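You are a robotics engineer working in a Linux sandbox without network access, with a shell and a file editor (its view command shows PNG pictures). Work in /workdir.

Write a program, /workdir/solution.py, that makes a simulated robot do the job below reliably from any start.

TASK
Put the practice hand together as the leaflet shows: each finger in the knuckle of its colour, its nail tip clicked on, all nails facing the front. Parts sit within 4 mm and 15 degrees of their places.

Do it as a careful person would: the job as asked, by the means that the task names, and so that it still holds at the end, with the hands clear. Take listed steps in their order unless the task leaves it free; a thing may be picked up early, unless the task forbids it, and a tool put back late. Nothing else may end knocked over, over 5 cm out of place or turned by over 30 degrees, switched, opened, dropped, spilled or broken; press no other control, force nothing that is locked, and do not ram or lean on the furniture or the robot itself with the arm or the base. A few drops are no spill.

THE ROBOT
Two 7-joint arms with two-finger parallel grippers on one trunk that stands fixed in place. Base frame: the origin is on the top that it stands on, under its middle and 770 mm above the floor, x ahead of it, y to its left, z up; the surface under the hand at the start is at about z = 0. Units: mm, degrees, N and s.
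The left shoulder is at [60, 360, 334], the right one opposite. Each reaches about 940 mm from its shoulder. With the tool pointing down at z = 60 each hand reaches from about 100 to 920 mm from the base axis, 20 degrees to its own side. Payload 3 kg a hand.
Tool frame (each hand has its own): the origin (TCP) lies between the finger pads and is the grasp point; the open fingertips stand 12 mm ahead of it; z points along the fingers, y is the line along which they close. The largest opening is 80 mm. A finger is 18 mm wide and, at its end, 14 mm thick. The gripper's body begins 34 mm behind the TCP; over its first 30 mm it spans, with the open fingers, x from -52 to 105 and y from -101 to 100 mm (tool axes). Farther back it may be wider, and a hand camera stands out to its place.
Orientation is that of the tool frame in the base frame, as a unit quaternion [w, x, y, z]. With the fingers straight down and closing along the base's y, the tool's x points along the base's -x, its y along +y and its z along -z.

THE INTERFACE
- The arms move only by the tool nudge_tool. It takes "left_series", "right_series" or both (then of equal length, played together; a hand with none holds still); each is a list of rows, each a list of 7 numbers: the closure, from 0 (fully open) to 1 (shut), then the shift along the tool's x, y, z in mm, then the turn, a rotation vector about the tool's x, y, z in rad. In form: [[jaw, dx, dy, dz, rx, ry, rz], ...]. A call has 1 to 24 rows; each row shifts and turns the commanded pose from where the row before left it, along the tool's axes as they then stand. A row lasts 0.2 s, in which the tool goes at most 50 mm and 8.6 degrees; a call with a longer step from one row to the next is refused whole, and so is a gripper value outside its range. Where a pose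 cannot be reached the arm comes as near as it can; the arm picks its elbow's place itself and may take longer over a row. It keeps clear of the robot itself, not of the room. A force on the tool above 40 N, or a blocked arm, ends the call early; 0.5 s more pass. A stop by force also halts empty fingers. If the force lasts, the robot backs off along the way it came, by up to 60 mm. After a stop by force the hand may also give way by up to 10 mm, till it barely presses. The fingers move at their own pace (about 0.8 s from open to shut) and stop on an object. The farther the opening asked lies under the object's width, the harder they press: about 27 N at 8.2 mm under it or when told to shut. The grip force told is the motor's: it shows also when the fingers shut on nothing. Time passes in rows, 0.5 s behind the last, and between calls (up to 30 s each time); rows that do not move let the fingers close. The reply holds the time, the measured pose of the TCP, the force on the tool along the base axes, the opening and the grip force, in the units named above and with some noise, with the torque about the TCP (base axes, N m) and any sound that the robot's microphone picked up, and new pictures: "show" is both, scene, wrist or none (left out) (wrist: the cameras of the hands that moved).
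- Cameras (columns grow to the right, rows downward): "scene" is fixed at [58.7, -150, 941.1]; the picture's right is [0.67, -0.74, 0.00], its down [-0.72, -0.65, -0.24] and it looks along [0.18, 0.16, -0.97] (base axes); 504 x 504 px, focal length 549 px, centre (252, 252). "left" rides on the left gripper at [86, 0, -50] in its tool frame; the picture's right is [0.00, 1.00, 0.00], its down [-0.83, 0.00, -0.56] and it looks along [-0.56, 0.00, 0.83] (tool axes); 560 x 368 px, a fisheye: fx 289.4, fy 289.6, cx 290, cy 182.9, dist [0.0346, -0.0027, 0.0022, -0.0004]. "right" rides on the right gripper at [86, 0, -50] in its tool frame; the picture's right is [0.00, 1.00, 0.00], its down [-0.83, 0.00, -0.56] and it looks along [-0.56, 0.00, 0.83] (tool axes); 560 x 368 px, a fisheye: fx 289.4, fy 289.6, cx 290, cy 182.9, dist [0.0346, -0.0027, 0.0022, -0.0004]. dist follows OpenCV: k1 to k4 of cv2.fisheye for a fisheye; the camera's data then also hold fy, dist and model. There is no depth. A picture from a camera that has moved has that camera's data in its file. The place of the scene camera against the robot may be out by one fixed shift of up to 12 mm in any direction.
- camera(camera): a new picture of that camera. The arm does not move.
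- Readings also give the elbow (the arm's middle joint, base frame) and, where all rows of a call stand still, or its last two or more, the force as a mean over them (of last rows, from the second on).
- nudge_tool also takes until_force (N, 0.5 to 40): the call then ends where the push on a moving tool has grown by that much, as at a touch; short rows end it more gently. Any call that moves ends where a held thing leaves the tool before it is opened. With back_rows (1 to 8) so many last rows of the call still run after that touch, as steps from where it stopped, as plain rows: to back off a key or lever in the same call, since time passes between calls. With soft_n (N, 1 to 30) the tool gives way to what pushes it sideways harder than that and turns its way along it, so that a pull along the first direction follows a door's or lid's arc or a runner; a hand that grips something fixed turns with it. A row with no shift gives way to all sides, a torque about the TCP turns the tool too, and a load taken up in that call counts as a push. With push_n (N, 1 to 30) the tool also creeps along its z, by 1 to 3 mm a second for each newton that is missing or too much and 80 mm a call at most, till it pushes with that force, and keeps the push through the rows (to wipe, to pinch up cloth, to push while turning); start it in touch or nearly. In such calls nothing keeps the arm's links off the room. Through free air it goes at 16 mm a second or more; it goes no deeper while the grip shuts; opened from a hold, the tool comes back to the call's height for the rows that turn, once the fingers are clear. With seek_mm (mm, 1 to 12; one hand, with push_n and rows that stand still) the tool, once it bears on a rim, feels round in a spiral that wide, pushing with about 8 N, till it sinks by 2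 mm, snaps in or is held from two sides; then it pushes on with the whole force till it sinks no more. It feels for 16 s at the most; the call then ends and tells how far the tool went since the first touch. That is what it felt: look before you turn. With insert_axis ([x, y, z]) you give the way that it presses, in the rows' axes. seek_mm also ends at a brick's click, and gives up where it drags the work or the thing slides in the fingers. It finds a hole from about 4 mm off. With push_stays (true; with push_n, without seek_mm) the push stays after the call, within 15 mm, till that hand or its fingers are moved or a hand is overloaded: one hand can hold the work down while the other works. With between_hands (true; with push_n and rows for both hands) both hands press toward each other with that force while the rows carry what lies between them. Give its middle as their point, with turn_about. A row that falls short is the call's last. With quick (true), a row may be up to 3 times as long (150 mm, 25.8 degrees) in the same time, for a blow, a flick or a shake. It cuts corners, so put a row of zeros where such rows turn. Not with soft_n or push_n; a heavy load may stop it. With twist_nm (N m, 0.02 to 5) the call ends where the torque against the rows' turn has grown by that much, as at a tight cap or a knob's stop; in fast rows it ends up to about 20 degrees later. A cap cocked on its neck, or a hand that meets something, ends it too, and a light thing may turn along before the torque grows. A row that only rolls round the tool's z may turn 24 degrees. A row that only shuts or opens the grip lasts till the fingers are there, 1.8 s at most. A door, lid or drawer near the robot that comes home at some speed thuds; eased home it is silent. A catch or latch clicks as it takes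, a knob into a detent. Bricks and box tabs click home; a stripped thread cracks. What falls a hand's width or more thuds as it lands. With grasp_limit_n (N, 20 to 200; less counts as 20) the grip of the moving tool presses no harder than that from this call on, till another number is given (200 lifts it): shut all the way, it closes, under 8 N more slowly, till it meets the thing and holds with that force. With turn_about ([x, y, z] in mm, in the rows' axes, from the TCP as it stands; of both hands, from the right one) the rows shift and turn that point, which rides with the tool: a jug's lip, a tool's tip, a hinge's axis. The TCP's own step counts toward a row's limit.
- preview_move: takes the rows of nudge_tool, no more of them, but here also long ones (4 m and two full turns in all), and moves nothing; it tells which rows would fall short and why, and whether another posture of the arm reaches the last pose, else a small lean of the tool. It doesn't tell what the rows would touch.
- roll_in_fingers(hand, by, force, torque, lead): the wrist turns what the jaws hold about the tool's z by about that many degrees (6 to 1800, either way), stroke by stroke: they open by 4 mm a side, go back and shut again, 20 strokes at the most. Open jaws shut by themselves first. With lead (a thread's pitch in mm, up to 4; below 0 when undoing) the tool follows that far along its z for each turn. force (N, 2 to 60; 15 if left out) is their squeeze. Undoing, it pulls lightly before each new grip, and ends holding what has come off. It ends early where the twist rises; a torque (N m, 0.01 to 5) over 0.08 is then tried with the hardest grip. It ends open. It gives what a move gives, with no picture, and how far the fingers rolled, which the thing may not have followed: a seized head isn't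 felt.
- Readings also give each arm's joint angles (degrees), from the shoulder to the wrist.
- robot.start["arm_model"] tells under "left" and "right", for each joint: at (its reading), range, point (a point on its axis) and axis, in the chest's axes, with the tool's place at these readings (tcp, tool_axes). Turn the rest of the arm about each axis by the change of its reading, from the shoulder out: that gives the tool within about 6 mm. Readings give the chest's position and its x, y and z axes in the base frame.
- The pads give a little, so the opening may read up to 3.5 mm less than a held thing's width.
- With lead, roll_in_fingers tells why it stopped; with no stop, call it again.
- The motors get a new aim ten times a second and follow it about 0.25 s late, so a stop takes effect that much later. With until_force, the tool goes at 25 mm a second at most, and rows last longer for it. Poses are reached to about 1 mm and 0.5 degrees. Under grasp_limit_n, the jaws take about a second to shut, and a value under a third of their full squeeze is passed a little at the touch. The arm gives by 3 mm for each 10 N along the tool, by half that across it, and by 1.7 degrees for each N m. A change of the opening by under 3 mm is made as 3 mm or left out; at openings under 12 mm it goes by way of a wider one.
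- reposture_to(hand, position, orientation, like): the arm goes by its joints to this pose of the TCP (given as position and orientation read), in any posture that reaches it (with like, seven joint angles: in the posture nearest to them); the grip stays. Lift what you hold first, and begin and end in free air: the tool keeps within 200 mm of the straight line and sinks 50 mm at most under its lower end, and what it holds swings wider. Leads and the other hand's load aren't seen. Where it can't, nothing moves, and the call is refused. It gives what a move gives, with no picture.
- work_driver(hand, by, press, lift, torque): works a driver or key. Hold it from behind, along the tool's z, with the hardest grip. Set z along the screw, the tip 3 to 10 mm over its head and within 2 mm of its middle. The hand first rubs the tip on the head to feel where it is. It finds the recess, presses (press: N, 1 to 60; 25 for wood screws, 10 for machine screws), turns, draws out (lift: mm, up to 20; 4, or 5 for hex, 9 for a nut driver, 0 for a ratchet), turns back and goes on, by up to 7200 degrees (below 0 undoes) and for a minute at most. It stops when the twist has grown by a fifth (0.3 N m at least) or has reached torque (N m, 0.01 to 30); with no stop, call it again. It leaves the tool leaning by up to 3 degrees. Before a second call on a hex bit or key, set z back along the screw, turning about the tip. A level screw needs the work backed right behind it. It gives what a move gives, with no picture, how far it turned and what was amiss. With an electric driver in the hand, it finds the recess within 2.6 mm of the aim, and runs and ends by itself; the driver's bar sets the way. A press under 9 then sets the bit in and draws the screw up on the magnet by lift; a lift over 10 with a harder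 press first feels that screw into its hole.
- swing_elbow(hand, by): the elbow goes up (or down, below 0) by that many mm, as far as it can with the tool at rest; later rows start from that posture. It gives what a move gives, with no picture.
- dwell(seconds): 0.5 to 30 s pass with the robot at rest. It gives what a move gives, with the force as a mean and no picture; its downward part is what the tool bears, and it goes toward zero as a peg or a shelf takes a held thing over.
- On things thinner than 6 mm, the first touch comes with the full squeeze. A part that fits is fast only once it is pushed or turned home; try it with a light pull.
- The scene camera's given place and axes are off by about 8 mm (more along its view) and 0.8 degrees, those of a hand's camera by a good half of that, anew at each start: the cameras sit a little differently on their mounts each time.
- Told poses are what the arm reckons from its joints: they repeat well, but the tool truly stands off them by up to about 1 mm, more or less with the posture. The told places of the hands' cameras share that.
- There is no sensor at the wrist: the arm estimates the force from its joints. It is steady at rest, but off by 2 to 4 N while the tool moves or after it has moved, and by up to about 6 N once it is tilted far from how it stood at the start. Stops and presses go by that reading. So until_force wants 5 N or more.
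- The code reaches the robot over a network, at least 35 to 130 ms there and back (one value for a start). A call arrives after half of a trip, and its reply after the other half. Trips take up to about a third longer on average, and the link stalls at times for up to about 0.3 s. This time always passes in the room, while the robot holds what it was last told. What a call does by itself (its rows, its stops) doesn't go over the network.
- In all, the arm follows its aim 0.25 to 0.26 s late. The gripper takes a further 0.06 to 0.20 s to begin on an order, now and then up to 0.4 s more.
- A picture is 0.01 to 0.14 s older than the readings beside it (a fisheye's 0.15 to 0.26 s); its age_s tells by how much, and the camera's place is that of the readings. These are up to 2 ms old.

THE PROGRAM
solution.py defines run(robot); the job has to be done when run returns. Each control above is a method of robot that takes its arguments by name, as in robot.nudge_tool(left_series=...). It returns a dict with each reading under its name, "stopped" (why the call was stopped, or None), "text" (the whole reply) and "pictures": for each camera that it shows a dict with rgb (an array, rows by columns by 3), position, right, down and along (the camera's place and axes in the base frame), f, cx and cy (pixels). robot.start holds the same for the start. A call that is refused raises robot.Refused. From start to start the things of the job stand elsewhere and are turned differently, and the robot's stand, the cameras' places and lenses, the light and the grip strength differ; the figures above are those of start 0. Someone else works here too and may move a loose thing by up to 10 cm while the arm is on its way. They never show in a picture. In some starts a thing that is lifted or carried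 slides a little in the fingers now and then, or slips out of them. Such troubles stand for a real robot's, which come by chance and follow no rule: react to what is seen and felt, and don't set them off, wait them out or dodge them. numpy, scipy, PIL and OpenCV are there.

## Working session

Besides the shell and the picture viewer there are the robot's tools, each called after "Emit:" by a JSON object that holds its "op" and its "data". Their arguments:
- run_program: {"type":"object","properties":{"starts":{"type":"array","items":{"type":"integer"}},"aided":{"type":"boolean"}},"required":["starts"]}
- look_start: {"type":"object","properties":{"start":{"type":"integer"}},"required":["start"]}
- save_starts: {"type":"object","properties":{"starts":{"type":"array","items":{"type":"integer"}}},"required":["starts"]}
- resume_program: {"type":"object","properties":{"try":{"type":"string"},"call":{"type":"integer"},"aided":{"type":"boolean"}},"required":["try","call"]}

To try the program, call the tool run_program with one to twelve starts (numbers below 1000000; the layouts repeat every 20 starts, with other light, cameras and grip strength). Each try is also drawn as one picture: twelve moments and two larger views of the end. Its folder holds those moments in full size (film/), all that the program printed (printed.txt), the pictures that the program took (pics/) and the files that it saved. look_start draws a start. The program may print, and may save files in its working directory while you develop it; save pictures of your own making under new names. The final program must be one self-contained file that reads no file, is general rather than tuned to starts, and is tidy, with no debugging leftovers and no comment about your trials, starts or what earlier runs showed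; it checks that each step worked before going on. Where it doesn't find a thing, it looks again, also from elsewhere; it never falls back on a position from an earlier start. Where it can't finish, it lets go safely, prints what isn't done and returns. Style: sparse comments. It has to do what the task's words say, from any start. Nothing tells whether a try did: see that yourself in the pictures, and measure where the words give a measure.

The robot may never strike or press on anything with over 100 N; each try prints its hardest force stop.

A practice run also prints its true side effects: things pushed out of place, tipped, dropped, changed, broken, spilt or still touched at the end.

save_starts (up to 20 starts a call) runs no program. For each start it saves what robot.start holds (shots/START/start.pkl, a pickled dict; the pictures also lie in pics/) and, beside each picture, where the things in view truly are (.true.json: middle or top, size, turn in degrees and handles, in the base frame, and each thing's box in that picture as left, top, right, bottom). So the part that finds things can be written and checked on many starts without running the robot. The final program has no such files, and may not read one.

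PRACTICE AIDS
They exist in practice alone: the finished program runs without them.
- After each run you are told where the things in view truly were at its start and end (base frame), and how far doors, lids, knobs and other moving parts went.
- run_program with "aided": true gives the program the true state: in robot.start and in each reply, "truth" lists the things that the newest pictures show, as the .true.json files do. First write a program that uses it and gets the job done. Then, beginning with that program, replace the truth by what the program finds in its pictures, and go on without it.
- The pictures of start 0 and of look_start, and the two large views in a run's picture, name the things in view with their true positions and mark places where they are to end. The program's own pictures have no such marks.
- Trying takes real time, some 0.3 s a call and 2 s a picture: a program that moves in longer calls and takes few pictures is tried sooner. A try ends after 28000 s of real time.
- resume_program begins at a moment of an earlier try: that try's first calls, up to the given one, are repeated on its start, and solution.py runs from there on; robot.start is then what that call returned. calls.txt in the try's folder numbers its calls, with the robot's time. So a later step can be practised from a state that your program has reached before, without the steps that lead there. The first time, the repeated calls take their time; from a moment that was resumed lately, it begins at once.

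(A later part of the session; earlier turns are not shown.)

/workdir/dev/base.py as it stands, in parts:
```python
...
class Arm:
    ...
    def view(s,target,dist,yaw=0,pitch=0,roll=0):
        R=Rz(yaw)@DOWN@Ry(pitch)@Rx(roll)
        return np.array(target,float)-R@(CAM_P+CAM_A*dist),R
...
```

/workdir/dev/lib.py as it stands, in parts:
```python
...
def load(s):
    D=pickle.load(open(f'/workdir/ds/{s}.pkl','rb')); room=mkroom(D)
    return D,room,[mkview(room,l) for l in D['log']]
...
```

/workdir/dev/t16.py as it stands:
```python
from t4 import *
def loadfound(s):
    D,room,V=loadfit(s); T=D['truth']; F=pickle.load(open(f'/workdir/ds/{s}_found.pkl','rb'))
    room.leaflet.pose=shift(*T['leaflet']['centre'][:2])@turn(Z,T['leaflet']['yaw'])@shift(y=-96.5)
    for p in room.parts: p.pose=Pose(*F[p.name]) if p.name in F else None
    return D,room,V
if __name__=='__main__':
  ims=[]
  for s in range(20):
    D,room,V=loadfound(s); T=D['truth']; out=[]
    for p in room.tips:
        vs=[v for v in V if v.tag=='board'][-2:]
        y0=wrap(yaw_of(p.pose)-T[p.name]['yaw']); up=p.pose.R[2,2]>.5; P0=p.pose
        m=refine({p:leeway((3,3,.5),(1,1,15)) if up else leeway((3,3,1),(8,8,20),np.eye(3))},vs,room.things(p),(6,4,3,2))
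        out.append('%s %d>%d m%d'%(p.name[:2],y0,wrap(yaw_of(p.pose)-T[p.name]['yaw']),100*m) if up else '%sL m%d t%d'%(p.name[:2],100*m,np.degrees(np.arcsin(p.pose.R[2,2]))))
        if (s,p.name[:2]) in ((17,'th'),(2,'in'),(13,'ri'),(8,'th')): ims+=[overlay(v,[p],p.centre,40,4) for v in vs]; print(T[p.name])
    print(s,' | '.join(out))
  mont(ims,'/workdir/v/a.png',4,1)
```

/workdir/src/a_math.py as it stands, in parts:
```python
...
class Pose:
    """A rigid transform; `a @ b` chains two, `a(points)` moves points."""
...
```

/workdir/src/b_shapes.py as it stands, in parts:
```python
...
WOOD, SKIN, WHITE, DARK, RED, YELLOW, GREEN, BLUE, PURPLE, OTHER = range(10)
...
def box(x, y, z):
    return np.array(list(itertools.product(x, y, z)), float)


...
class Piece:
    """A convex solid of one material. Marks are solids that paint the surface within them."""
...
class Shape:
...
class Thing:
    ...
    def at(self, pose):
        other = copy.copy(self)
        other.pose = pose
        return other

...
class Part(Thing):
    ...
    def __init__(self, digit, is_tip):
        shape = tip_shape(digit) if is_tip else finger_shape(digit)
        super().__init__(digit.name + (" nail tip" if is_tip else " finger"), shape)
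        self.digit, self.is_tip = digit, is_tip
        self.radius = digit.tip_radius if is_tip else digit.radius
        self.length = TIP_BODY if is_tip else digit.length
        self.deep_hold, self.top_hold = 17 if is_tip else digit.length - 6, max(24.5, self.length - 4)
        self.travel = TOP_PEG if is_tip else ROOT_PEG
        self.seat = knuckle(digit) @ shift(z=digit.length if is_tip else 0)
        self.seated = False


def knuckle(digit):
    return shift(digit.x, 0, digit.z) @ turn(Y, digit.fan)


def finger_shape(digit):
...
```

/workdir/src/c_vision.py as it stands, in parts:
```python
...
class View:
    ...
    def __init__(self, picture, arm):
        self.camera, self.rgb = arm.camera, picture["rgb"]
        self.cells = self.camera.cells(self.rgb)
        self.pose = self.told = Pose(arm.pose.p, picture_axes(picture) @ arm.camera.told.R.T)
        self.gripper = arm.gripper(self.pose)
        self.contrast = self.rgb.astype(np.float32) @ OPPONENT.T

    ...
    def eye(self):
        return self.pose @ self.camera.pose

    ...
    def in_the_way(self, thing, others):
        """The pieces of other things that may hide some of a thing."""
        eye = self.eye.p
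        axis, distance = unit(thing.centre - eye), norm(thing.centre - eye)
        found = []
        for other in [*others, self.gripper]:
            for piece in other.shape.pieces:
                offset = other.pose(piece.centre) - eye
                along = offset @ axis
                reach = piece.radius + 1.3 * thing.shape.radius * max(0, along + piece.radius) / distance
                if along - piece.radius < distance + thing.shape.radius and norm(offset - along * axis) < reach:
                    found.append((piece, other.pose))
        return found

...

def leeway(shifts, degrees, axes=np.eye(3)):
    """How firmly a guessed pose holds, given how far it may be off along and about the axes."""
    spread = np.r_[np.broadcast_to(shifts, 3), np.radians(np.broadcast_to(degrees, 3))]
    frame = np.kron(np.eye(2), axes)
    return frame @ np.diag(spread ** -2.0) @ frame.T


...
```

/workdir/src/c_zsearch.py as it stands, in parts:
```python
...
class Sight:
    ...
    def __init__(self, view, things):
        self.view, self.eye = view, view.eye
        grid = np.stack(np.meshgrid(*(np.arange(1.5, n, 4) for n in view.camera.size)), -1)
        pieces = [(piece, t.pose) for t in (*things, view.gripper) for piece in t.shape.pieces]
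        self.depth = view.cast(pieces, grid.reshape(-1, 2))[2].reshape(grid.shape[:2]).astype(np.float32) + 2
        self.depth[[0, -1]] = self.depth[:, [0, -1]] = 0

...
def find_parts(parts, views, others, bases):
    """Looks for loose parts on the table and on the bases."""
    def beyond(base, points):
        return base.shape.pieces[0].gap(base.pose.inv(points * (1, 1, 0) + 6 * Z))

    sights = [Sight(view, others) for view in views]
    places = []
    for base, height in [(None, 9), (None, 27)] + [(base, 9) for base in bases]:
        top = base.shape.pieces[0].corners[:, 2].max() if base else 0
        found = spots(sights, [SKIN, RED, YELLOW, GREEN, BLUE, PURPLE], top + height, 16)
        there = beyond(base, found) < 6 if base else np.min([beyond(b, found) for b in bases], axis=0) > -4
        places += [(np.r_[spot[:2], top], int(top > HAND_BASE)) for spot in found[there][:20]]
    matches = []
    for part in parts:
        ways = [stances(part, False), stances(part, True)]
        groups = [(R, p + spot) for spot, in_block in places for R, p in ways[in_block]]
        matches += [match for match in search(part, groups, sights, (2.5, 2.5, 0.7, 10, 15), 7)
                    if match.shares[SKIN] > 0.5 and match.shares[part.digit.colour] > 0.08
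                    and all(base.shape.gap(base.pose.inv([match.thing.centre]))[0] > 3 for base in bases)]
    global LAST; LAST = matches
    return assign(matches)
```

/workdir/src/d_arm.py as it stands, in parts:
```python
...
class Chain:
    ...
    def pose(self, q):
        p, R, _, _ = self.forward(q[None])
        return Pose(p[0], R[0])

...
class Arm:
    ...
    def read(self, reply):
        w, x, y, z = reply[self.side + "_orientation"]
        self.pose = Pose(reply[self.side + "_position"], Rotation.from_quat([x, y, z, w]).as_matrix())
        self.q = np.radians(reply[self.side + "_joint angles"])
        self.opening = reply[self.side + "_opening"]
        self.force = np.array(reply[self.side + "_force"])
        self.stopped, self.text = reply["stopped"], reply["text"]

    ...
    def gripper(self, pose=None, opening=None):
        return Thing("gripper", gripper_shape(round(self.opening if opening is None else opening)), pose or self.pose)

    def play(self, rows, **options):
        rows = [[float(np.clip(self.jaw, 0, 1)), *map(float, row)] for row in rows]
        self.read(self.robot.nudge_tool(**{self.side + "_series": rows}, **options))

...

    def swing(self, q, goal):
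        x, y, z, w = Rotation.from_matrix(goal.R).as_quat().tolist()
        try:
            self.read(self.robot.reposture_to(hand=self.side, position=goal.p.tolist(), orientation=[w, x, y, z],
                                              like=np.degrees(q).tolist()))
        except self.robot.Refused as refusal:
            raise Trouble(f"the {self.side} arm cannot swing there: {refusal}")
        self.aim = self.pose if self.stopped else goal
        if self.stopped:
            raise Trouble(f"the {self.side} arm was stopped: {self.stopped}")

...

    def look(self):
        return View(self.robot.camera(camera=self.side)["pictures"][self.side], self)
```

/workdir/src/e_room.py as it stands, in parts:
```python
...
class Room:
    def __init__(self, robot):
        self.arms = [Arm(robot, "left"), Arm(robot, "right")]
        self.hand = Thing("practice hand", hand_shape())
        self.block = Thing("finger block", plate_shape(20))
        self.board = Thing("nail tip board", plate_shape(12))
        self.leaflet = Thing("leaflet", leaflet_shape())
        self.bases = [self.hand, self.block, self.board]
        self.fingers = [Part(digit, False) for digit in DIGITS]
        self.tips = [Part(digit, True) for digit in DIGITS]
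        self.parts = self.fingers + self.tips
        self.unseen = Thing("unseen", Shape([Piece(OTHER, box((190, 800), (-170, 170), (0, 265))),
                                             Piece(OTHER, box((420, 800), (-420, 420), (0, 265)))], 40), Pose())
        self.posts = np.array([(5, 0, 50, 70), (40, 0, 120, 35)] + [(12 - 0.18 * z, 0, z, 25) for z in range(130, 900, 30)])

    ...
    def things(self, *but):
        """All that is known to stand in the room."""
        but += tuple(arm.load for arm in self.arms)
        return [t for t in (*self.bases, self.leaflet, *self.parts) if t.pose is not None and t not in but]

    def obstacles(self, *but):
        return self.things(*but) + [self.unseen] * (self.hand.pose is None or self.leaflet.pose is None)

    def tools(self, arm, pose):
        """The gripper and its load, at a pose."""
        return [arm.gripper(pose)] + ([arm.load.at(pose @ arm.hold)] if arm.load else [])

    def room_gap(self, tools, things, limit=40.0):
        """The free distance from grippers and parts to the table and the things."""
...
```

```bash
cd /workdir && cat src/f_plan.py && cat dev/t20.py && cat dev/lib.py && cat dev/truth.py dev/e7.py
```

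```text
# Planning: where to look from, how to take hold and where to hand over.

Grasp = namedtuple("Grasp", "cost pose opening")
Pick = namedtuple("Pick", "cost route grasp")
Handover = namedtuple("Handover", "cost giving taking grasp")
HOVER, JAW_ROOM, STAGGER = 36.0, 12.0, 23.5


def axial_grasps(part, height):
    """Grasps that take a part from its top, flat on two facets, closing about front to back."""
    outer = 0 if part.digit.x < 0 else 180
    return sorted((Grasp(0.6 * (abs(facets) > 1) + 0.04 * abs(part.digit.fan) * (side != outer),
                         shift(z=height) @ turn(Z, side + facets * FACET) @ DOWN, 2 * part.radius + JAW_ROOM)
                   for side in (0, 180) for facets in (0.5, -0.5, 1.5, -1.5)), key=lambda grasp: grasp.cost)


def from_above(part, height, opening, skew, lean, roll):
    """A tool pose on a lying part; unskewed, it closes across the part with the camera toward its foot."""
    down = unit(-part.pose.R[2] * (1, 1, 0))
    pose = Pose(R=np.c_[-Z, np.cross(down, -Z), down]) @ turn(Z, skew) @ turn(Y, lean) @ turn(X, roll)
    fingertips = pose(box((-9.5, 9.5), (-opening / 2 - 14.5, opening / 2 + 14.5), (11.5,)))
    lift = ((fingertips @ down).max() - part.radius + 1.5) / (pose.R[:, 2] @ down)
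    return shift(z=height) @ backed(pose, max(0, lift)) if lift < 9 else None


def cross_grasps(part):
    """Grasps on a lying part that leave its top free for the other gripper."""
    opening = 2 * part.radius + JAW_ROOM
    ways = [(0, -12, 0), (0, 0, 0.3), (0, -22, 0.3), (180, 12, 0.3), (180, 22, 0.5)]
    grasps = [Grasp(cost + abs(roll) / 15, from_above(part, part.top_hold - STAGGER - abs(lean) / 10, opening,
                                                      skew, lean, roll), opening)
              for skew, lean, cost in ways for roll in (0, 6, -6)]
    return [grasp for grasp in grasps if grasp.pose]


def moving_grasps(part):
    """Grasps on a lying part that only serve to move it: across, askew or by its ends."""
    low, high = (0, TIP_BODY) if part.is_tip else (-ROOT_PEG, part.length + TOP_PEG)
    ways = [(0, part.length / 2, 2 * part.radius + JAW_ROOM, 0)]
    if high - low < 62:
        ways.append((90, (low + high) / 2, high - low + JAW_ROOM, 0.5))
    if part.length > 30:
        ways += [(skew, part.length / 2, 2.5 * part.radius + 2 * JAW_ROOM, 1) for skew in (35, -35)]
    grasps = [Grasp(cost + abs(lean) / 30, from_above(part, height, opening, skew + flip, lean, 0), opening)
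              for skew, height, opening, cost in ways for flip in (0, 180) for lean in (0, 12, -12, 24, -24, 34)]
    return [grasp for grasp in grasps if grasp.pose]


def cheapest(options):
    return min(filter(None, options), key=lambda option: option[0], default=None)


class Planner(Room):
    def __init__(self, robot):
        super().__init__(robot)
        self.random = np.random.default_rng(0)
        self.daring = 0.0

    def whim(self):
        """A random cost, so that a plan that failed is not chosen again and again."""
        return self.daring * self.random.random()

    def hidden(self, eye, points, things):
        """The share of the points that things hide from an eye."""
        rays, distance = unit(points - eye), np.linalg.norm(points - eye, axis=1)
        hits = [piece.hit(t.pose.inv(eye), rays @ t.pose.R) for t in things for piece in t.shape.pieces]
        return np.mean(np.min(hits + [distance], axis=0) < distance - 2)

    def viewpoints(self, arms, target, distance, count):
        """Routes to look at a target from up to so many different sides."""
        options = []
        for arm, yaw in itertools.product(arms, range(0, 360, 30)):
            for pitch in (15, 0):
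                axes = turn(Z, yaw) @ DOWN @ turn(Y, pitch)
                pose = Pose(target - axes(arm.camera.pose((0, 0, distance))), axes.R)
                if self.room_gap(self.tools(arm, pose), self.obstacles(), 25) >= 25:
                    route = self.route(arm, [pose])
                    if route:
                        hidden = self.hidden(pose(arm.camera.pose.p), target + SIDES[::9] * 8, self.things(*self.parts))
                        options.append((route.cost + 2 * hidden + self.whim(), yaw, route))
                        break
        chosen = []
        for _, yaw, route in sorted(options, key=lambda option: option[0]):
            if len(chosen) < count and all(abs((yaw - other + 180) % 360 - 180) > 80 for other, _ in chosen):
                chosen.append((yaw, route))
        return sorted((route for _, route in chosen), key=lambda route: (route.arm.side, route.q[6]))

    def approach(self, arm, part, pose, grasp, hover):
        """A route down to a part at a pose, with the jaws opened round it."""
        def gap(poses):
            return self.room_gap([arm.gripper(p, grasp.opening) for p in poses], self.obstacles(part), 8)

        tool = pose @ grasp.pose
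        low, below = backed(tool, hover), grasp.pose.inv(part.shape.corners)[:, 2].max()
        tightest = gap([tool, backed(tool, hover / 2), low])
        if tightest < 0.5 or not self.route(arm, [low, tool]):
            return None
        entries = [self.raised(low, below), self.raised(low, below, -tool.R[:, 2]), Pose(low.p + 50 * Z, low.R),
                   backed(low, 40)]
        for cost, high in zip((0, 0, 0.6, 1), entries):
            route = gap(between(low, high)) > min(7, tightest) and self.route(arm, [high, low, tool])
            if route:
                return route._replace(cost=route.cost + cost + (8 - tightest) / 8 + self.whim())

    def picks(self, part, grasps):
        """All ways to pick up a part with these grasps, cheapest first."""
        routes = [(self.approach(arm, part, part.pose, grasp, HOVER), grasp) for grasp in grasps for arm in self.arms]
        return sorted((Pick(route.cost + grasp.cost, route, grasp) for route, grasp in routes if route),
                      key=lambda pick: pick.cost)

    def place_route(self, arm, part, grasp):
        seat = self.hand.pose @ part.seat
        route = self.approach(arm, part, seat, grasp, part.travel + 20)
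        if route:
            mouth = seat(lathe([(1 + TOP_PEG * part.is_tip, 6)], 8))
            eye = (seat @ shift(z=part.travel + 5) @ grasp.pose)(arm.camera.pose.p)
            return route._replace(cost=route.cost + 3 * self.hidden(eye, mouth, self.things(part)))

    def plan_standing(self, part):
        """The best pick after which the same arm can put a standing part in."""
        best = None
        for pick in self.picks(part, axial_grasps(part, part.deep_hold)):
            place = (not best or pick.cost < best.cost) and self.place_route(pick.route.arm, part, pick.grasp)
            if place:
                best = cheapest([best, pick._replace(cost=pick.cost + place.cost)])
        return best

    def plan_lying(self, part):
        """The best pick of a lying part after which the other arm can take it over."""
        return next((pick for pick in self.picks(part, cross_grasps(part))[:8]
                     if self.plan_handover(pick.route.arm, part, pick.grasp.pose.inv)), None)

    def plan_handover(self, giver, part, hold):
        """Where the other arm takes a part by its top out of the giver's grasp."""
        taker, holding = self.other(giver), giver.gripper(hold.inv, 2 * part.radius)
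        grasps = []
        for grasp in axial_grasps(part, part.top_hold):
            gap = min(holding.gap(taker.gripper(backed(grasp.pose, d), grasp.opening), 3) for d in (0, 20))
            place = gap > 0.8 and self.place_route(taker, part, grasp)
            if place:
                grasps.append(grasp._replace(cost=grasp.cost + place.cost + (3 - gap) / 3))
        grasps.sort(key=lambda grasp: grasp.cost)
        side, back = np.sign(giver.chain.shoulder[1]), -hold.inv.R[:, 2]
        giver_up = turn(Z, -90 - np.degrees(np.arctan2(back[1], back[0])))
        meetings = [(abs(tilt - 45) / 40 + abs(heading) / 50 + abs(spin) / 50 + abs(x - 400) / 200 + z / 300 - 0.9,
                     shift(x, 0, z) @ turn(Z, 90 * (1 + side) + heading) @ turn(X, -tilt) @ turn(Z, spin) @ giver_up)
                    for tilt in (45, 25, 65) for heading in (0, 35, -35) for spin in (0, 35, -35)
                    for x in (330, 400, 470) for z in (270, 330)]
        best = None
        for cost, place in sorted(meetings, key=lambda meeting: meeting[0]):
            if not grasps or best and best.cost < cost + grasps[0].cost + 1:
                break
            tool = place @ hold.inv
            if self.room_gap([giver.gripper(tool, 40), part.at(place)], self.obstacles(part), 25) < 25:
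                continue
            giving = self.route(giver, [backed(tool, 50), tool])
            for grasp in grasps[:4] if giving else []:
                tool = place @ grasp.pose
                if self.room_gap([taker.gripper(tool, 40)], self.obstacles(part), 25) >= 25:
                    taking = self.route(taker, [backed(tool, 90), backed(tool, HOVER), tool], giving.last_q)
                    if taking and self.arm_gap(giver, giving.q, taking.last_q) > 0:
                        total = cost + grasp.cost + giving.cost + taking.cost + self.whim()
                        best = cheapest([best, Handover(total, giving, taking, grasp)])
        return best

    def clearings(self, arm, part, pose, grasp):
        """Poses, level with the given one, in which an arm can set a part down in the open, with their routes."""
        grid = np.array([(x, y, 10) for x in range(260, 480, 30) for y in range(-330, 331, 30)], float)
        room = np.min([t.shape.tree.query(t.pose.inv(grid))[0] - 60 * (t in (self.hand, self.leaflet))
                       for t in self.things(part)], axis=0)
        middle = shift(*-pose(part.shape.centre)[:2], -pose(part.shape.corners)[:, 2].min())
        for spot in grid[np.argsort(-np.minimum(room, 70) + np.abs(grid[:, 1]) / 50)[:12]]:
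            for heading in range(0, 360, 45):
                place = shift(*spot[:2]) @ turn(Z, heading) @ middle @ pose
                route = self.approach(arm, part, shift(z=1) @ place, grasp, HOVER)
                if route:
                    yield place, route
from t16 import *
import lib

def mk(s):
    D,room,V=loadfound(s); r=Rb(); r.start=D['start']; P=Planner(r); T=D['truth']
    for a,b in zip([*room.bases,room.leaflet,*room.parts],[*P.bases,P.leaflet,*P.parts]):
        b.pose=a.pose
        if b.pose is None and b.name in T and b in P.parts: b.pose=shift(*T[b.name]['centre'][:2],14.3)
        if b in P.parts and b.pose.R[2,2]>.5: b.pose=Pose(b.pose.p,turn(Z,T[b.name]['yaw']).R)
    if P.block.pose is None: P.block.pose=shift(278,236)@turn(Z,-97)
    for a in P.arms: a.q=REST; a.pose=a.aim=a.chain.pose(REST)
    return D,P
def phi(g): return round(np.degrees(np.arctan2(-g.R[1,0],-g.R[0,0])))
if __name__=='__main__':
  for s in map(int,sys.argv[1:]):
    D,P=mk(s); out=[]; t0=time.time()
    for p in P.fingers+sorted(P.tips,key=lambda t:t.pose.R[2,2]<.5):
        if p.pose.R[2,2]>.5:
            pl=P.plan_standing(p)
            if not pl or pl.cost>2.5: out.append(p.name[:2]+(':%s%d/%.1f'%(pl.route.arm.side[0],phi(pl.grasp.pose),pl.cost) if pl else ':NONE'))
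        else:
            pl=P.plan_lying(p); txt=''
            if not pl:
                mv=P.picks(p,moving_grasps(p)); txt='move%d '%len(mv)
                if mv:
                    txt+='%s%.1f '%(mv[0].route.arm.side[0],mv[0].cost)
                    for k,(place,route) in enumerate(P.clearings(mv[0].route.arm,p,p.pose,mv[0].grasp)):
                        p.pose=place; pl=P.plan_lying(p)
                        if pl: txt+='%d@%s '%(k,place.p[:2].round()); break
            h=pl and P.plan_handover(pl.route.arm,p,pl.grasp.pose.inv)
            out.append(p.name[:2]+':L'+txt+('%s%.1f(%d,%d)>%d/%.1f'%(pl.route.arm.side[0],pl.cost,np.sign(pl.grasp.pose.R[2,0]),np.degrees(np.arcsin(pl.grasp.pose.R[2,2])),phi(h.grasp.pose),h.cost) if h else 'NONE'))
        p.pose=P.hand.pose@p.seat
    print(s,'%.0fs'%(time.time()-t0),'  '.join(out),flush=True)
import pickle,glob,sys,time,os
os.environ['OMP_NUM_THREADS']='1'; os.environ['OPENBLAS_NUM_THREADS']='1'
sys.path.insert(0,'/workdir/dev')
from mont import mont
for f in sorted(glob.glob('/workdir/src/*.py')): exec(compile(open(f).read(),f,'exec'))
np.set_printoptions(suppress=True,precision=2,linewidth=200)
class Rb: pass
def mkroom(D):
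    r=Rb(); r.start=D['start']; return Room(r)
def mkview(room,l):
    arm=room.arms[l['side']=='right']; keep=arm.pose,arm.opening
    arm.pose=Pose(l['p'],l['R']); arm.opening=l['opening']
    v=View(l['pic'],arm); v.tag=l.get('tag'); v.side=l['side']; arm.pose,arm.opening=keep
    return v
def load(s):
    D=pickle.load(open(f'/workdir/ds/{s}.pkl','rb')); room=mkroom(D)
    return D,room,[mkview(room,l) for l in D['log']]
def ps(p): return '%s %s'%(p.p.round(2),np.degrees(p.rotvec).round(2))
def yaw_of(p): return np.degrees(np.arctan2(p.R[1,0],p.R[0,0]))
def wrap(a): return (a+180)%360-180
def overlay(v,things,center=None,half=60,zoom=4,others=(),dots=True):
    c=np.round(v.project(center)).astype(int) if center is not None else np.array([280,184])
    hx,hy=(half,half) if center is not None else (280,184)
    M=np.array([[zoom,0,-zoom*(c[0]-hx)],[0,zoom,-zoom*(c[1]-hy)]],float)
    im=cv2.warpAffine(np.ascontiguousarray(v.rgb[...,::-1]),M,(int(2*hx*zoom),int(2*hy*zoom)),flags=cv2.INTER_CUBIC)
    for t in things:
        o=v.outline(t,[x for x in list(things)+list(others) if x is not t])
        if o:
            for u in o.pixels:
                x,y=np.round(M@np.r_[u,1]).astype(int); k=2 if zoom>2 else 1
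                if 0<=x<im.shape[1]-1 and 0<=y<im.shape[0]-1: im[y:y+k,x:x+k]=(255,255,0)
    return im[::-1,::-1].copy()
def label(im,text):
    cv2.putText(im,text,(3,im.shape[0]-6),0,0.45,(255,255,255),1); return im
PAL=np.array([(0,110,170),(190,190,255),(255,255,255),(70,70,70),(0,0,255),(0,255,255),(0,255,0),(255,80,0),(255,0,200)],float)
def classes(v): return (np.moveaxis(chances()[:9,v.cells],0,-1)@PAL).astype(np.uint8)[::-1,::-1].copy()
import pickle, time
COL={'red':'thumb','yellow':'index','green':'middle','blue':'ring','purple':'little'}
def short(n):
    w=n.split()
    if w[0] in COL: return COL[w[0]]+' nail tip'
    if n=='practice thumb': return 'thumb finger'
    if w[-1]=='finger': return w[1]+' finger'
    if w[-1]=='leaflet': return 'leaflet'
    return n
class Spy:
    """records truth from every reply"""
    def __init__(s,robot):
        s._r=robot; s.start=robot.start; s.Refused=robot.Refused; s.truth={}; s._up(robot.start)
    def _up(s,o):
        for t in o.get('truth') or []: s.truth[short(t['name'])]=t
        return o
    def __getattr__(s,k):
        f=getattr(s._r,k)
        return lambda **kw: s._up(f(**kw))
def viewpoint(arm,target,dist,yaw,pitch):
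    R=turn(Z,yaw)@DOWN@turn(Y,pitch)
    return Pose(np.array(target,float)-R(arm.camera.mount((0,0,dist))),R.R)
def run(robot):
    robot=Spy(robot); room=Room(robot); L,R=room.arms
    def snap(arm,target,dist,yaw,pitch,tag):
        t0=time.time(); TAG[0]=tag
        p=viewpoint(arm,target,dist,yaw,pitch)
        if room.room_gap(arm.gripper(p),room.things())<20: print('blocked',tag); return
        r=room.route(arm,[p])
        if r is None: print('no route',tag,yaw); return
        try: room.take_over(r)
        except Trouble as e: print(tag,e); return
        arm.play(np.zeros((1,6))); arm.look()
        print(tag,arm.side,p.p.round(),np.degrees(r.q).round(),np.abs(np.degrees(arm.q-r.q)).max().round(1),arm.aim.step_to(arm.pose)[:3].round(1),round(time.time()-t0,1))
    for a in room.arms: a.go(Pose(a.aim.p+[-40,0,max(0,380-a.aim.p[2])],a.aim.R))
    T=robot.truth
    def setup():
        for t in (room.hand,room.block,room.board):
            if t.name in T: t.pose=shift(*T[t.name]['centre'][:2])@turn(Z,T[t.name]['yaw'])
        room.leaflet.pose=shift(*T['leaflet']['centre'][:2])@turn(Z,T['leaflet']['yaw'])@shift(y=-96.5)
    setup()
    for arm,s in ((L,-1),(R,1)):
        snap(arm,(320,0,0),390,0,15,'over')
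        snap(arm,(290,230*s,0),330,60*s,15,'over')
        snap(arm,(290,230*s,0),330,150*s,10,'over')
        setup()
        pl=room.board if s<0 else room.block
        c=pl.pose.p+[0,0,25 if s<0 else 45]
        for yaw,pi in ((180,10),(90,15),(0,0)): snap(arm,c,200,yaw*s,pi,'board' if s<0 else 'block')
        if s>0:
            c=np.array(T['thumb finger']['centre'])
            for yaw,pi in ((0,15),(90,15),(180,10)): snap(arm,c,180,yaw,pi,'thumb')
        snap(arm,room.hand.pose.p+[0,0,115],170,45*s,15,'hand')
    pickle.dump(dict(log=LOG,truth=dict(T),start={k:v for k,v in robot.start.items() if k!='truth'}),open('data.pkl','wb'))
```

```bash
cd /workdir && cat dev/t8.py; echo -----; cat dev/t14.py; echo -----; cat dev/t16.py; echo -----; cat dev/t17.py; echo ----; cat dev/t4.py; echo ---; cat dev/mont.py; cat dev/build.sh; ls runs; ls runs/011_start11; cat runs/011_start11/calls.txt | head -20
```

```text
from lib import *
import lib
_r=refine
def survey(s,verbose=True):
    D,room,V=load(s); T=D['truth']; t0=time.time()
    over=[v for v in V if v.tag=='over']
    hand,block,board=big=[room.hand,room.block,room.board]
    M=find_bases(big,over,[])
    for t in big: t.pose=M[t.name].thing.pose
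    def err(t,m=360): return (t.pose.p[:2]-T[t.name]['centre'][:2]).round().tolist()+[round((yaw_of(t.pose)-T[t.name]['yaw']+m/2)%m-m/2)] if t.name in T else None
    mets=[]
    def spy(*a):
        m=_r(*a); mets.append(round(float(m),2)); return m
    lib.refine=spy
    flat=leeway((8,8,.3),(.1,.1,5)); cams={a.camera:leeway(4,.6) for a in room.arms}
    refine_best([{},{block:board.pose,board:block.pose}],{block:flat,board:flat,**cams},over,[],(12,8,4,2))
    G=polished(hand,*stacked([hand.pose,hand.pose@turn(Z,180)]),[Sight(v,[]) for v in over],(4,4,0,4,0))
    mets.append([round(g.score/1000) for g in G])
    refine_best([{hand:g.thing.pose} for g in G],{hand:flat},over,[],(6,4,2))
    refine({hand:flat,block:flat,board:flat,**cams},over,[],(3,2)) 
    t1=time.time()
    print(s,'%.1fs'%(t1-t0),mets,[(err(t,360 if t is room.hand else 180),round(float(M[t.name].share),2)) for t in big],end=' ')
    P=find_leaflet(room.leaflet,over,big); print('leaf %.1fs'%(time.time()-t1),(P((0,96.5,0))[:2]-T['leaflet']['centre'][:2]).round(),round(yaw_of(P)-T['leaflet']['yaw']))
    lib.refine=_r
    room.leaflet.pose=P
    return D,room,V
if __name__=='__main__':
    for s in map(int,sys.argv[1:]): survey(s)
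-----
from t4 import *
import pickle,lib
def go(s):
    D,room,V=loadfit(s); T=D['truth']; t0=time.time()
    room.leaflet.pose=shift(*T['leaflet']['centre'][:2])@turn(Z,T['leaflet']['yaw'])@shift(y=-96.5)
    for p in room.parts: p.pose=None
    over=[v for v in V if v.tag=='over' or os.environ.get('ALL')]
    bases=[t for t in (room.hand,room.block,room.board) if t.pose is not None]
    M=find_parts(room.parts,over,room.things(),bases)
    out=[]
    for p in room.parts:
        if p.name not in M: out.append(p.name[:3]+' MISSING'); continue
        m=[m for m in lib.LAST if m.thing.pose is M[p.name]][0]; c=np.array(T[p.name]['centre']); e=norm(m.thing.centre-c)
        lying=m.thing.pose.R[2,2]<.5
        if e>4 or m.shares[SKIN]<.6 or m.shares[p.digit.colour]<.25: out.append('%s%s%s %d/%d%s'%(p.name[:2],'L' if lying else '',' BAD%d'%e if e>5 else '',100*m.shares[SKIN],100*m.shares[p.digit.colour],'/%d'%wrap(yaw_of(m.thing.pose)-T[p.name]['yaw']) if p.is_tip and not lying else ''))
    print(s,'%.1fs'%(time.time()-t0),' '.join(out),flush=True)
    pickle.dump({n:(m.p,m.R) for n,m in M.items()},open(f'/workdir/ds/{s}_found.pkl','wb'))
for s in map(int,sys.argv[1:]): go(s)
-----
from t4 import *
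def loadfound(s):
    D,room,V=loadfit(s); T=D['truth']; F=pickle.load(open(f'/workdir/ds/{s}_found.pkl','rb'))
    room.leaflet.pose=shift(*T['leaflet']['centre'][:2])@turn(Z,T['leaflet']['yaw'])@shift(y=-96.5)
    for p in room.parts: p.pose=Pose(*F[p.name]) if p.name in F else None
    return D,room,V
if __name__=='__main__':
  ims=[]
  for s in range(20):
    D,room,V=loadfound(s); T=D['truth']; out=[]
    for p in room.tips:
        vs=[v for v in V if v.tag=='board'][-2:]
        y0=wrap(yaw_of(p.pose)-T[p.name]['yaw']); up=p.pose.R[2,2]>.5; P0=p.pose
        m=refine({p:leeway((3,3,.5),(1,1,15)) if up else leeway((3,3,1),(8,8,20),np.eye(3))},vs,room.things(p),(6,4,3,2))
        out.append('%s %d>%d m%d'%(p.name[:2],y0,wrap(yaw_of(p.pose)-T[p.name]['yaw']),100*m) if up else '%sL m%d t%d'%(p.name[:2],100*m,np.degrees(np.arcsin(p.pose.R[2,2]))))
        if (s,p.name[:2]) in ((17,'th'),(2,'in'),(13,'ri'),(8,'th')): ims+=[overlay(v,[p],p.centre,40,4) for v in vs]; print(T[p.name])
    print(s,' | '.join(out))
  mont(ims,'/workdir/v/a.png',4,1)
-----
from t16 import *
if __name__=='__main__':
  E=[]
  for s in map(int,sys.argv[1:]):
    D,room,V=loadfound(s); T=D['truth']; out=[]
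    for p in room.fingers:
        if p.pose is None or p.pose.R[2,2]<.5: continue
        def inview(v):
            u=v.project(p.pose((0,0,p.length))); return 30<u[0]<530 and 30<u[1]<330
        vs=sorted([v for v in V if v.side=='right' and inview(v)],key=lambda v:norm(v.eye.p-p.centre))[:2]
        if not vs: continue
        t0=time.time()
        d=read_turn(p,leeway((3,3,.5),(1,1,.1)),vs,room.things(p)); e0=wrap(yaw_of(p.pose)-T[p.name]['yaw'])
        m=refine({p:leeway((1,1,.5),(1,1,8))},vs,room.things(p),(2,1.5))
        e=wrap(yaw_of(p.pose)-T[p.name]['yaw']); E.append(e)
        out.append('%s %d>%d (%.2f m%d)'%(p.name[:2],e0,e,d,100*m))
    print(s,' | '.join(out),round(time.time()-t0,2))
  print(np.std(E),np.mean(E))
----
from lib import *
def loadfit(s):
    D,room,V=load(s); F=pickle.load(open(f'/workdir/ds/{s}_fit.pkl','rb'))
    for t in [room.hand,room.block,room.board]+room.parts:
        if t.name in F['things']: t.pose=Pose(*F['things'][t.name])
    for a,c in zip(room.arms,F['cams']): a.camera.pose=Pose(*c)
    for v,c in zip(V,F['views']): v.pose=Pose(*c)
    return D,room,V
if __name__=='__main__':
  rng=np.random.default_rng(0); S=[]
  for s in range(20):
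    D,room,V=loadfit(s); T=D['truth']
    pieces=[(p,t.pose) for t in room.things() for p in t.shape.pieces]; own=[t.name for t in room.things() for p in t.shape.pieces]
    G=np.stack(np.meshgrid(np.arange(560.),np.arange(368.)),-1).reshape(-1,2)
    for iv,v in enumerate(V):
        P=pieces+[(p,v.pose) for p in v.gripper.shape.pieces]
        first,mark,depth=v.cast(P,G); lab=np.zeros(len(G),int)
        for i,(p,_) in enumerate(P):
            m=first==i
            lab[m]=np.array([q.label for q in (p,*p.marks)])[mark[m]]
            if i<len(own) and own[i]=='practice hand': lab[m]+=20
            if i<len(own) and own[i].endswith('finger') and p.label>=RED: lab[m]+=10
        r=v.rays(G); g=v.eye.p+r*(-v.eye.p[2]/np.minimum(r[:,2],-1e-3))[:,None]
        ok=(g[:,0]>170)&(g[:,0]<400)&(abs(g[:,1])<400); lab[(lab==0)&~ok]=-1
        for p in room.parts:
            if p.pose is None:
                c=np.array(T[p.name]['centre'])-v.eye.p; lab[(c@c-(r@c)**2<27**2)]=-1
        L=lab.reshape(368,560).astype(np.float32); k=np.ones((3,3)); pure=(cv2.erode(L,k)==cv2.dilate(L,k)).ravel()
        rgb=v.rgb.reshape(-1,3)
        small=cv2.medianBlur(cv2.resize(v.rgb,(140,92),interpolation=cv2.INTER_AREA),15); loc=cv2.resize(small,(560,368)).reshape(-1,3)
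        for l in np.unique(lab):
            if l<0: continue
            i=np.flatnonzero((lab==l)&(pure|((l%10>=RED)&(l>10))))
            if len(i): i=rng.choice(i,min(len(i),300),replace=False); S.append(np.c_[np.full((len(i),3),(s,iv,l)),rgb[i],loc[i],G[i]])
  np.save('/workdir/ds/colours.npy',np.vstack(S))
---
import sys, cv2, numpy as np
def mont(ims, out, cols=2, scale=1.0, rot=False):
    ims=[cv2.imread(i) if isinstance(i,str) else i for i in ims]
    if rot: ims=[i[::-1,::-1] for i in ims]
    ims=[cv2.resize(i,None,fx=scale,fy=scale,interpolation=cv2.INTER_CUBIC) for i in ims]
    h=max(i.shape[0] for i in ims); w=max(i.shape[1] for i in ims)
    rows=(len(ims)+cols-1)//cols
    W=np.zeros((rows*h,cols*w,3),np.uint8)
    for k,i in enumerate(ims):
        W[(k//cols)*h:(k//cols)*h+i.shape[0],(k%cols)*w:(k%cols)*w+i.shape[1]]=i
    cv2.imwrite(out,W)
if __name__=='__main__':
    mont(sys.argv[5:],sys.argv[1],int(sys.argv[2]),float(sys.argv[3]),int(sys.argv[4]))
#!/bin/sh
cd /workdir; cat src/*.py "$@" > solution.py
002_start6
003_start0
004_start0
005_start0
006_start0
007_start0
008_start0
009_start1
010_start0
010_start10
010_start2
010_start3
010_start4
010_start5
010_start6
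010_start7
010_start8
010_start9
011_start11
011_start12
011_start13
011_start14
011_start15
011_start16
011_start17
011_start18
011_start19
012_start7
calls.txt
data.pkl
film
film.png
pics
printed.txt
solution.py
1 1.2 s nudge_tool
2 2.4 s nudge_tool
3 3.2 s nudge_tool
4 4.8 s reposture_to
5 5.5 s nudge_tool
6 7.5 s reposture_to
7 8.2 s nudge_tool
8 8.3 s camera
9 10.7 s nudge_tool
10 11.5 s nudge_tool
11 11.6 s camera
12 12.4 s nudge_tool
13 15.2 s reposture_to
14 15.9 s nudge_tool
15 16.0 s camera
16 17.6 s nudge_tool
17 18.4 s nudge_tool
18 18.5 s camera
19 22.0 s nudge_tool
20 22.8 s nudge_tool
```

View /workdir/start0/pics/000_scene.png

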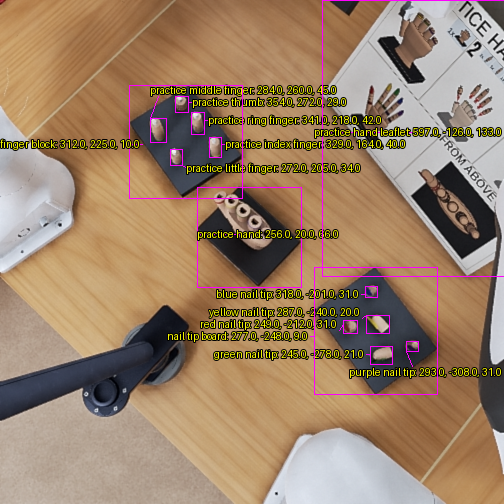

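```bash
cd /workdir && python - <<'EOF'
import re
def sub(f,a,b,n=1):
    s=open(f).read(); assert s.count(a)>=1,(f,a); open(f,'w').write(s.replace(a,b))
sub('src/c_zsearch.py',"    global LAST; LAST = matches\n","")
sub('src/c_zsearch.py',"(*things, view.gripper)","(*things, *view.carried)")
sub('src/c_vision.py',"        self.gripper = arm.gripper(self.pose)\n","        self.carried = arm.tools(self.pose)\n")
sub('src/c_vision.py',"        for other in [*others, self.gripper]:","        for other in [*others, *(t for t in self.carried if t.name != thing.name)]:")
sub('src/c_vision.py','''def leeway(shifts, degrees, axes=np.eye(3)):
    """How firmly a guessed pose holds, given how far it may be off along and about the axes."""
    spread = np.r_[np.broadcast_to(shifts, 3), np.radians(np.broadcast_to(degrees, 3))]
    frame = np.kron(np.eye(2), axes)
    return frame @ np.diag(spread ** -2.0) @ frame.T
''','''def leeway(shifts, degrees, frame=Pose()):
    """How firmly a guessed pose holds, given how far it may be off along and about the axes of a frame on it."""
    spread = np.r_[np.broadcast_to(shifts, 3), np.radians(np.broadcast_to(degrees, 3))]
    change = np.kron(np.eye(2), frame.R.T)
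    change[:3, 3:] = frame.R.T @ np.cross(frame.p, np.eye(3))
    return change.T @ np.diag(spread ** -2.0) @ change
''')
sub('src/d_arm.py','''    def play(self, rows''','''    def tools(self, pose):
        """The gripper and its load, at a pose."""
        return [self.gripper(pose)] + ([self.load.at(pose @ self.hold)] if self.load else [])

    def play(self, rows''')
sub('src/d_arm.py','''    def swing(self''','''    def corrected(self, goal):
        """The aim that brings the tool to the goal, if it lags behind its aim as it does now."""
        return goal @ self.pose.inv @ self.aim

    def swing(self''')
sub('src/d_arm.py','''    def look(self):
''','''    def look(self):
        self.play(np.zeros((1, 6)))
''')
sub('src/e_room.py','''    def tools(self, arm, pose):
        """The gripper and its load, at a pose."""
        return [arm.gripper(pose)] + ([arm.load.at(pose @ arm.hold)] if arm.load else [])

''','')
for f in ('src/e_room.py','src/f_plan.py'):
    s=open(f).read(); s=re.sub(r'self\.tools\((\w+), ',r'\1.tools(',s); open(f,'w').write(s)
sub('src/e_room.py','''        self.unseen = Thing("unseen", Shape([Piece(OTHER, box((190, 800), (-170, 170), (0, 265))),
                                             Piece(OTHER, box((420, 800), (-420, 420), (0, 265)))], 40), Pose())
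''','''        self.unseen = {thing: Thing(thing.name, Shape([Piece(OTHER, box(x, y, (0, 265)))], 40), Pose())
                       for thing, x, y in ((self.hand, (190, 420), (-170, 170)),
                                           (self.leaflet, (420, 800), (-420, 420)))}
''')
sub('src/e_room.py','''        return self.things(*but) + [self.unseen] * (self.hand.pose is None or self.leaflet.pose is None)
''','''        """The known things, and the spaces where tall things that are not found yet may stand."""
        return self.things(*but) + [space for t, space in self.unseen.items() if t.pose is None and t not in but]
''')
sub('src/b_shapes.py','''        self.seated = False

''','''        self.seated = False

    @property
    def standing(self):
        return self.pose.R[2, 2] > 0.7

''')
EOF
python - <<'EOF'
import sys; sys.path.insert(0,'/workdir/dev')
from lib import *
g=np.array([1.,2,3]); th=np.array([.1,-.2,.3])
print(np.cross(g,np.eye(3))@th, np.cross(th,g))
EOF
grep -n "heard\|snap" -r runs/008_start0/printed.txt | head -5; grep -c . runs/008_start0/printed.txt; grep -h -i "lies on the row" -r runs/00[678]*/printed.txt | head -2 | cut -c1-900
```

```text
[-1.2 -0.   0.4] [-1.2 -0.   0.4]
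50:TEST tip 12.2 [-3.5  1.5  1.1] [ 0.2 -0.2 -0.1] [-0.4, -0.6, -0.4] 16.5 the left tool went since the first touch: [0.9, 3.9, -4.8] | heard: snap | stopped in row 3 (left hand): it sank and bears again, or is held from two sides; the commanded pose is now the measured one
76
33.1 right go [256.3  32.3 193. ] err [0.5 0.4 6.5] [-0.07  0.09  0.2 ] [53.5, -6.1, 10.0, 147.7, 1.6, 38.4, -15.0] [1.4, 0.4, 0.1] stopped in row 4 (right hand): the force on the tool changed by as much as was asked; the commanded pose now lies on the row's line, as far along as the tool got
TEST -1 0 0 [-1.3  0.4 13.5] [1.4, 0.4, 0.1] stopped in row 4 (right hand): the force on the tool changed by as much as was asked; the commanded pose now lies on the row's line, as far along as the tool got
```

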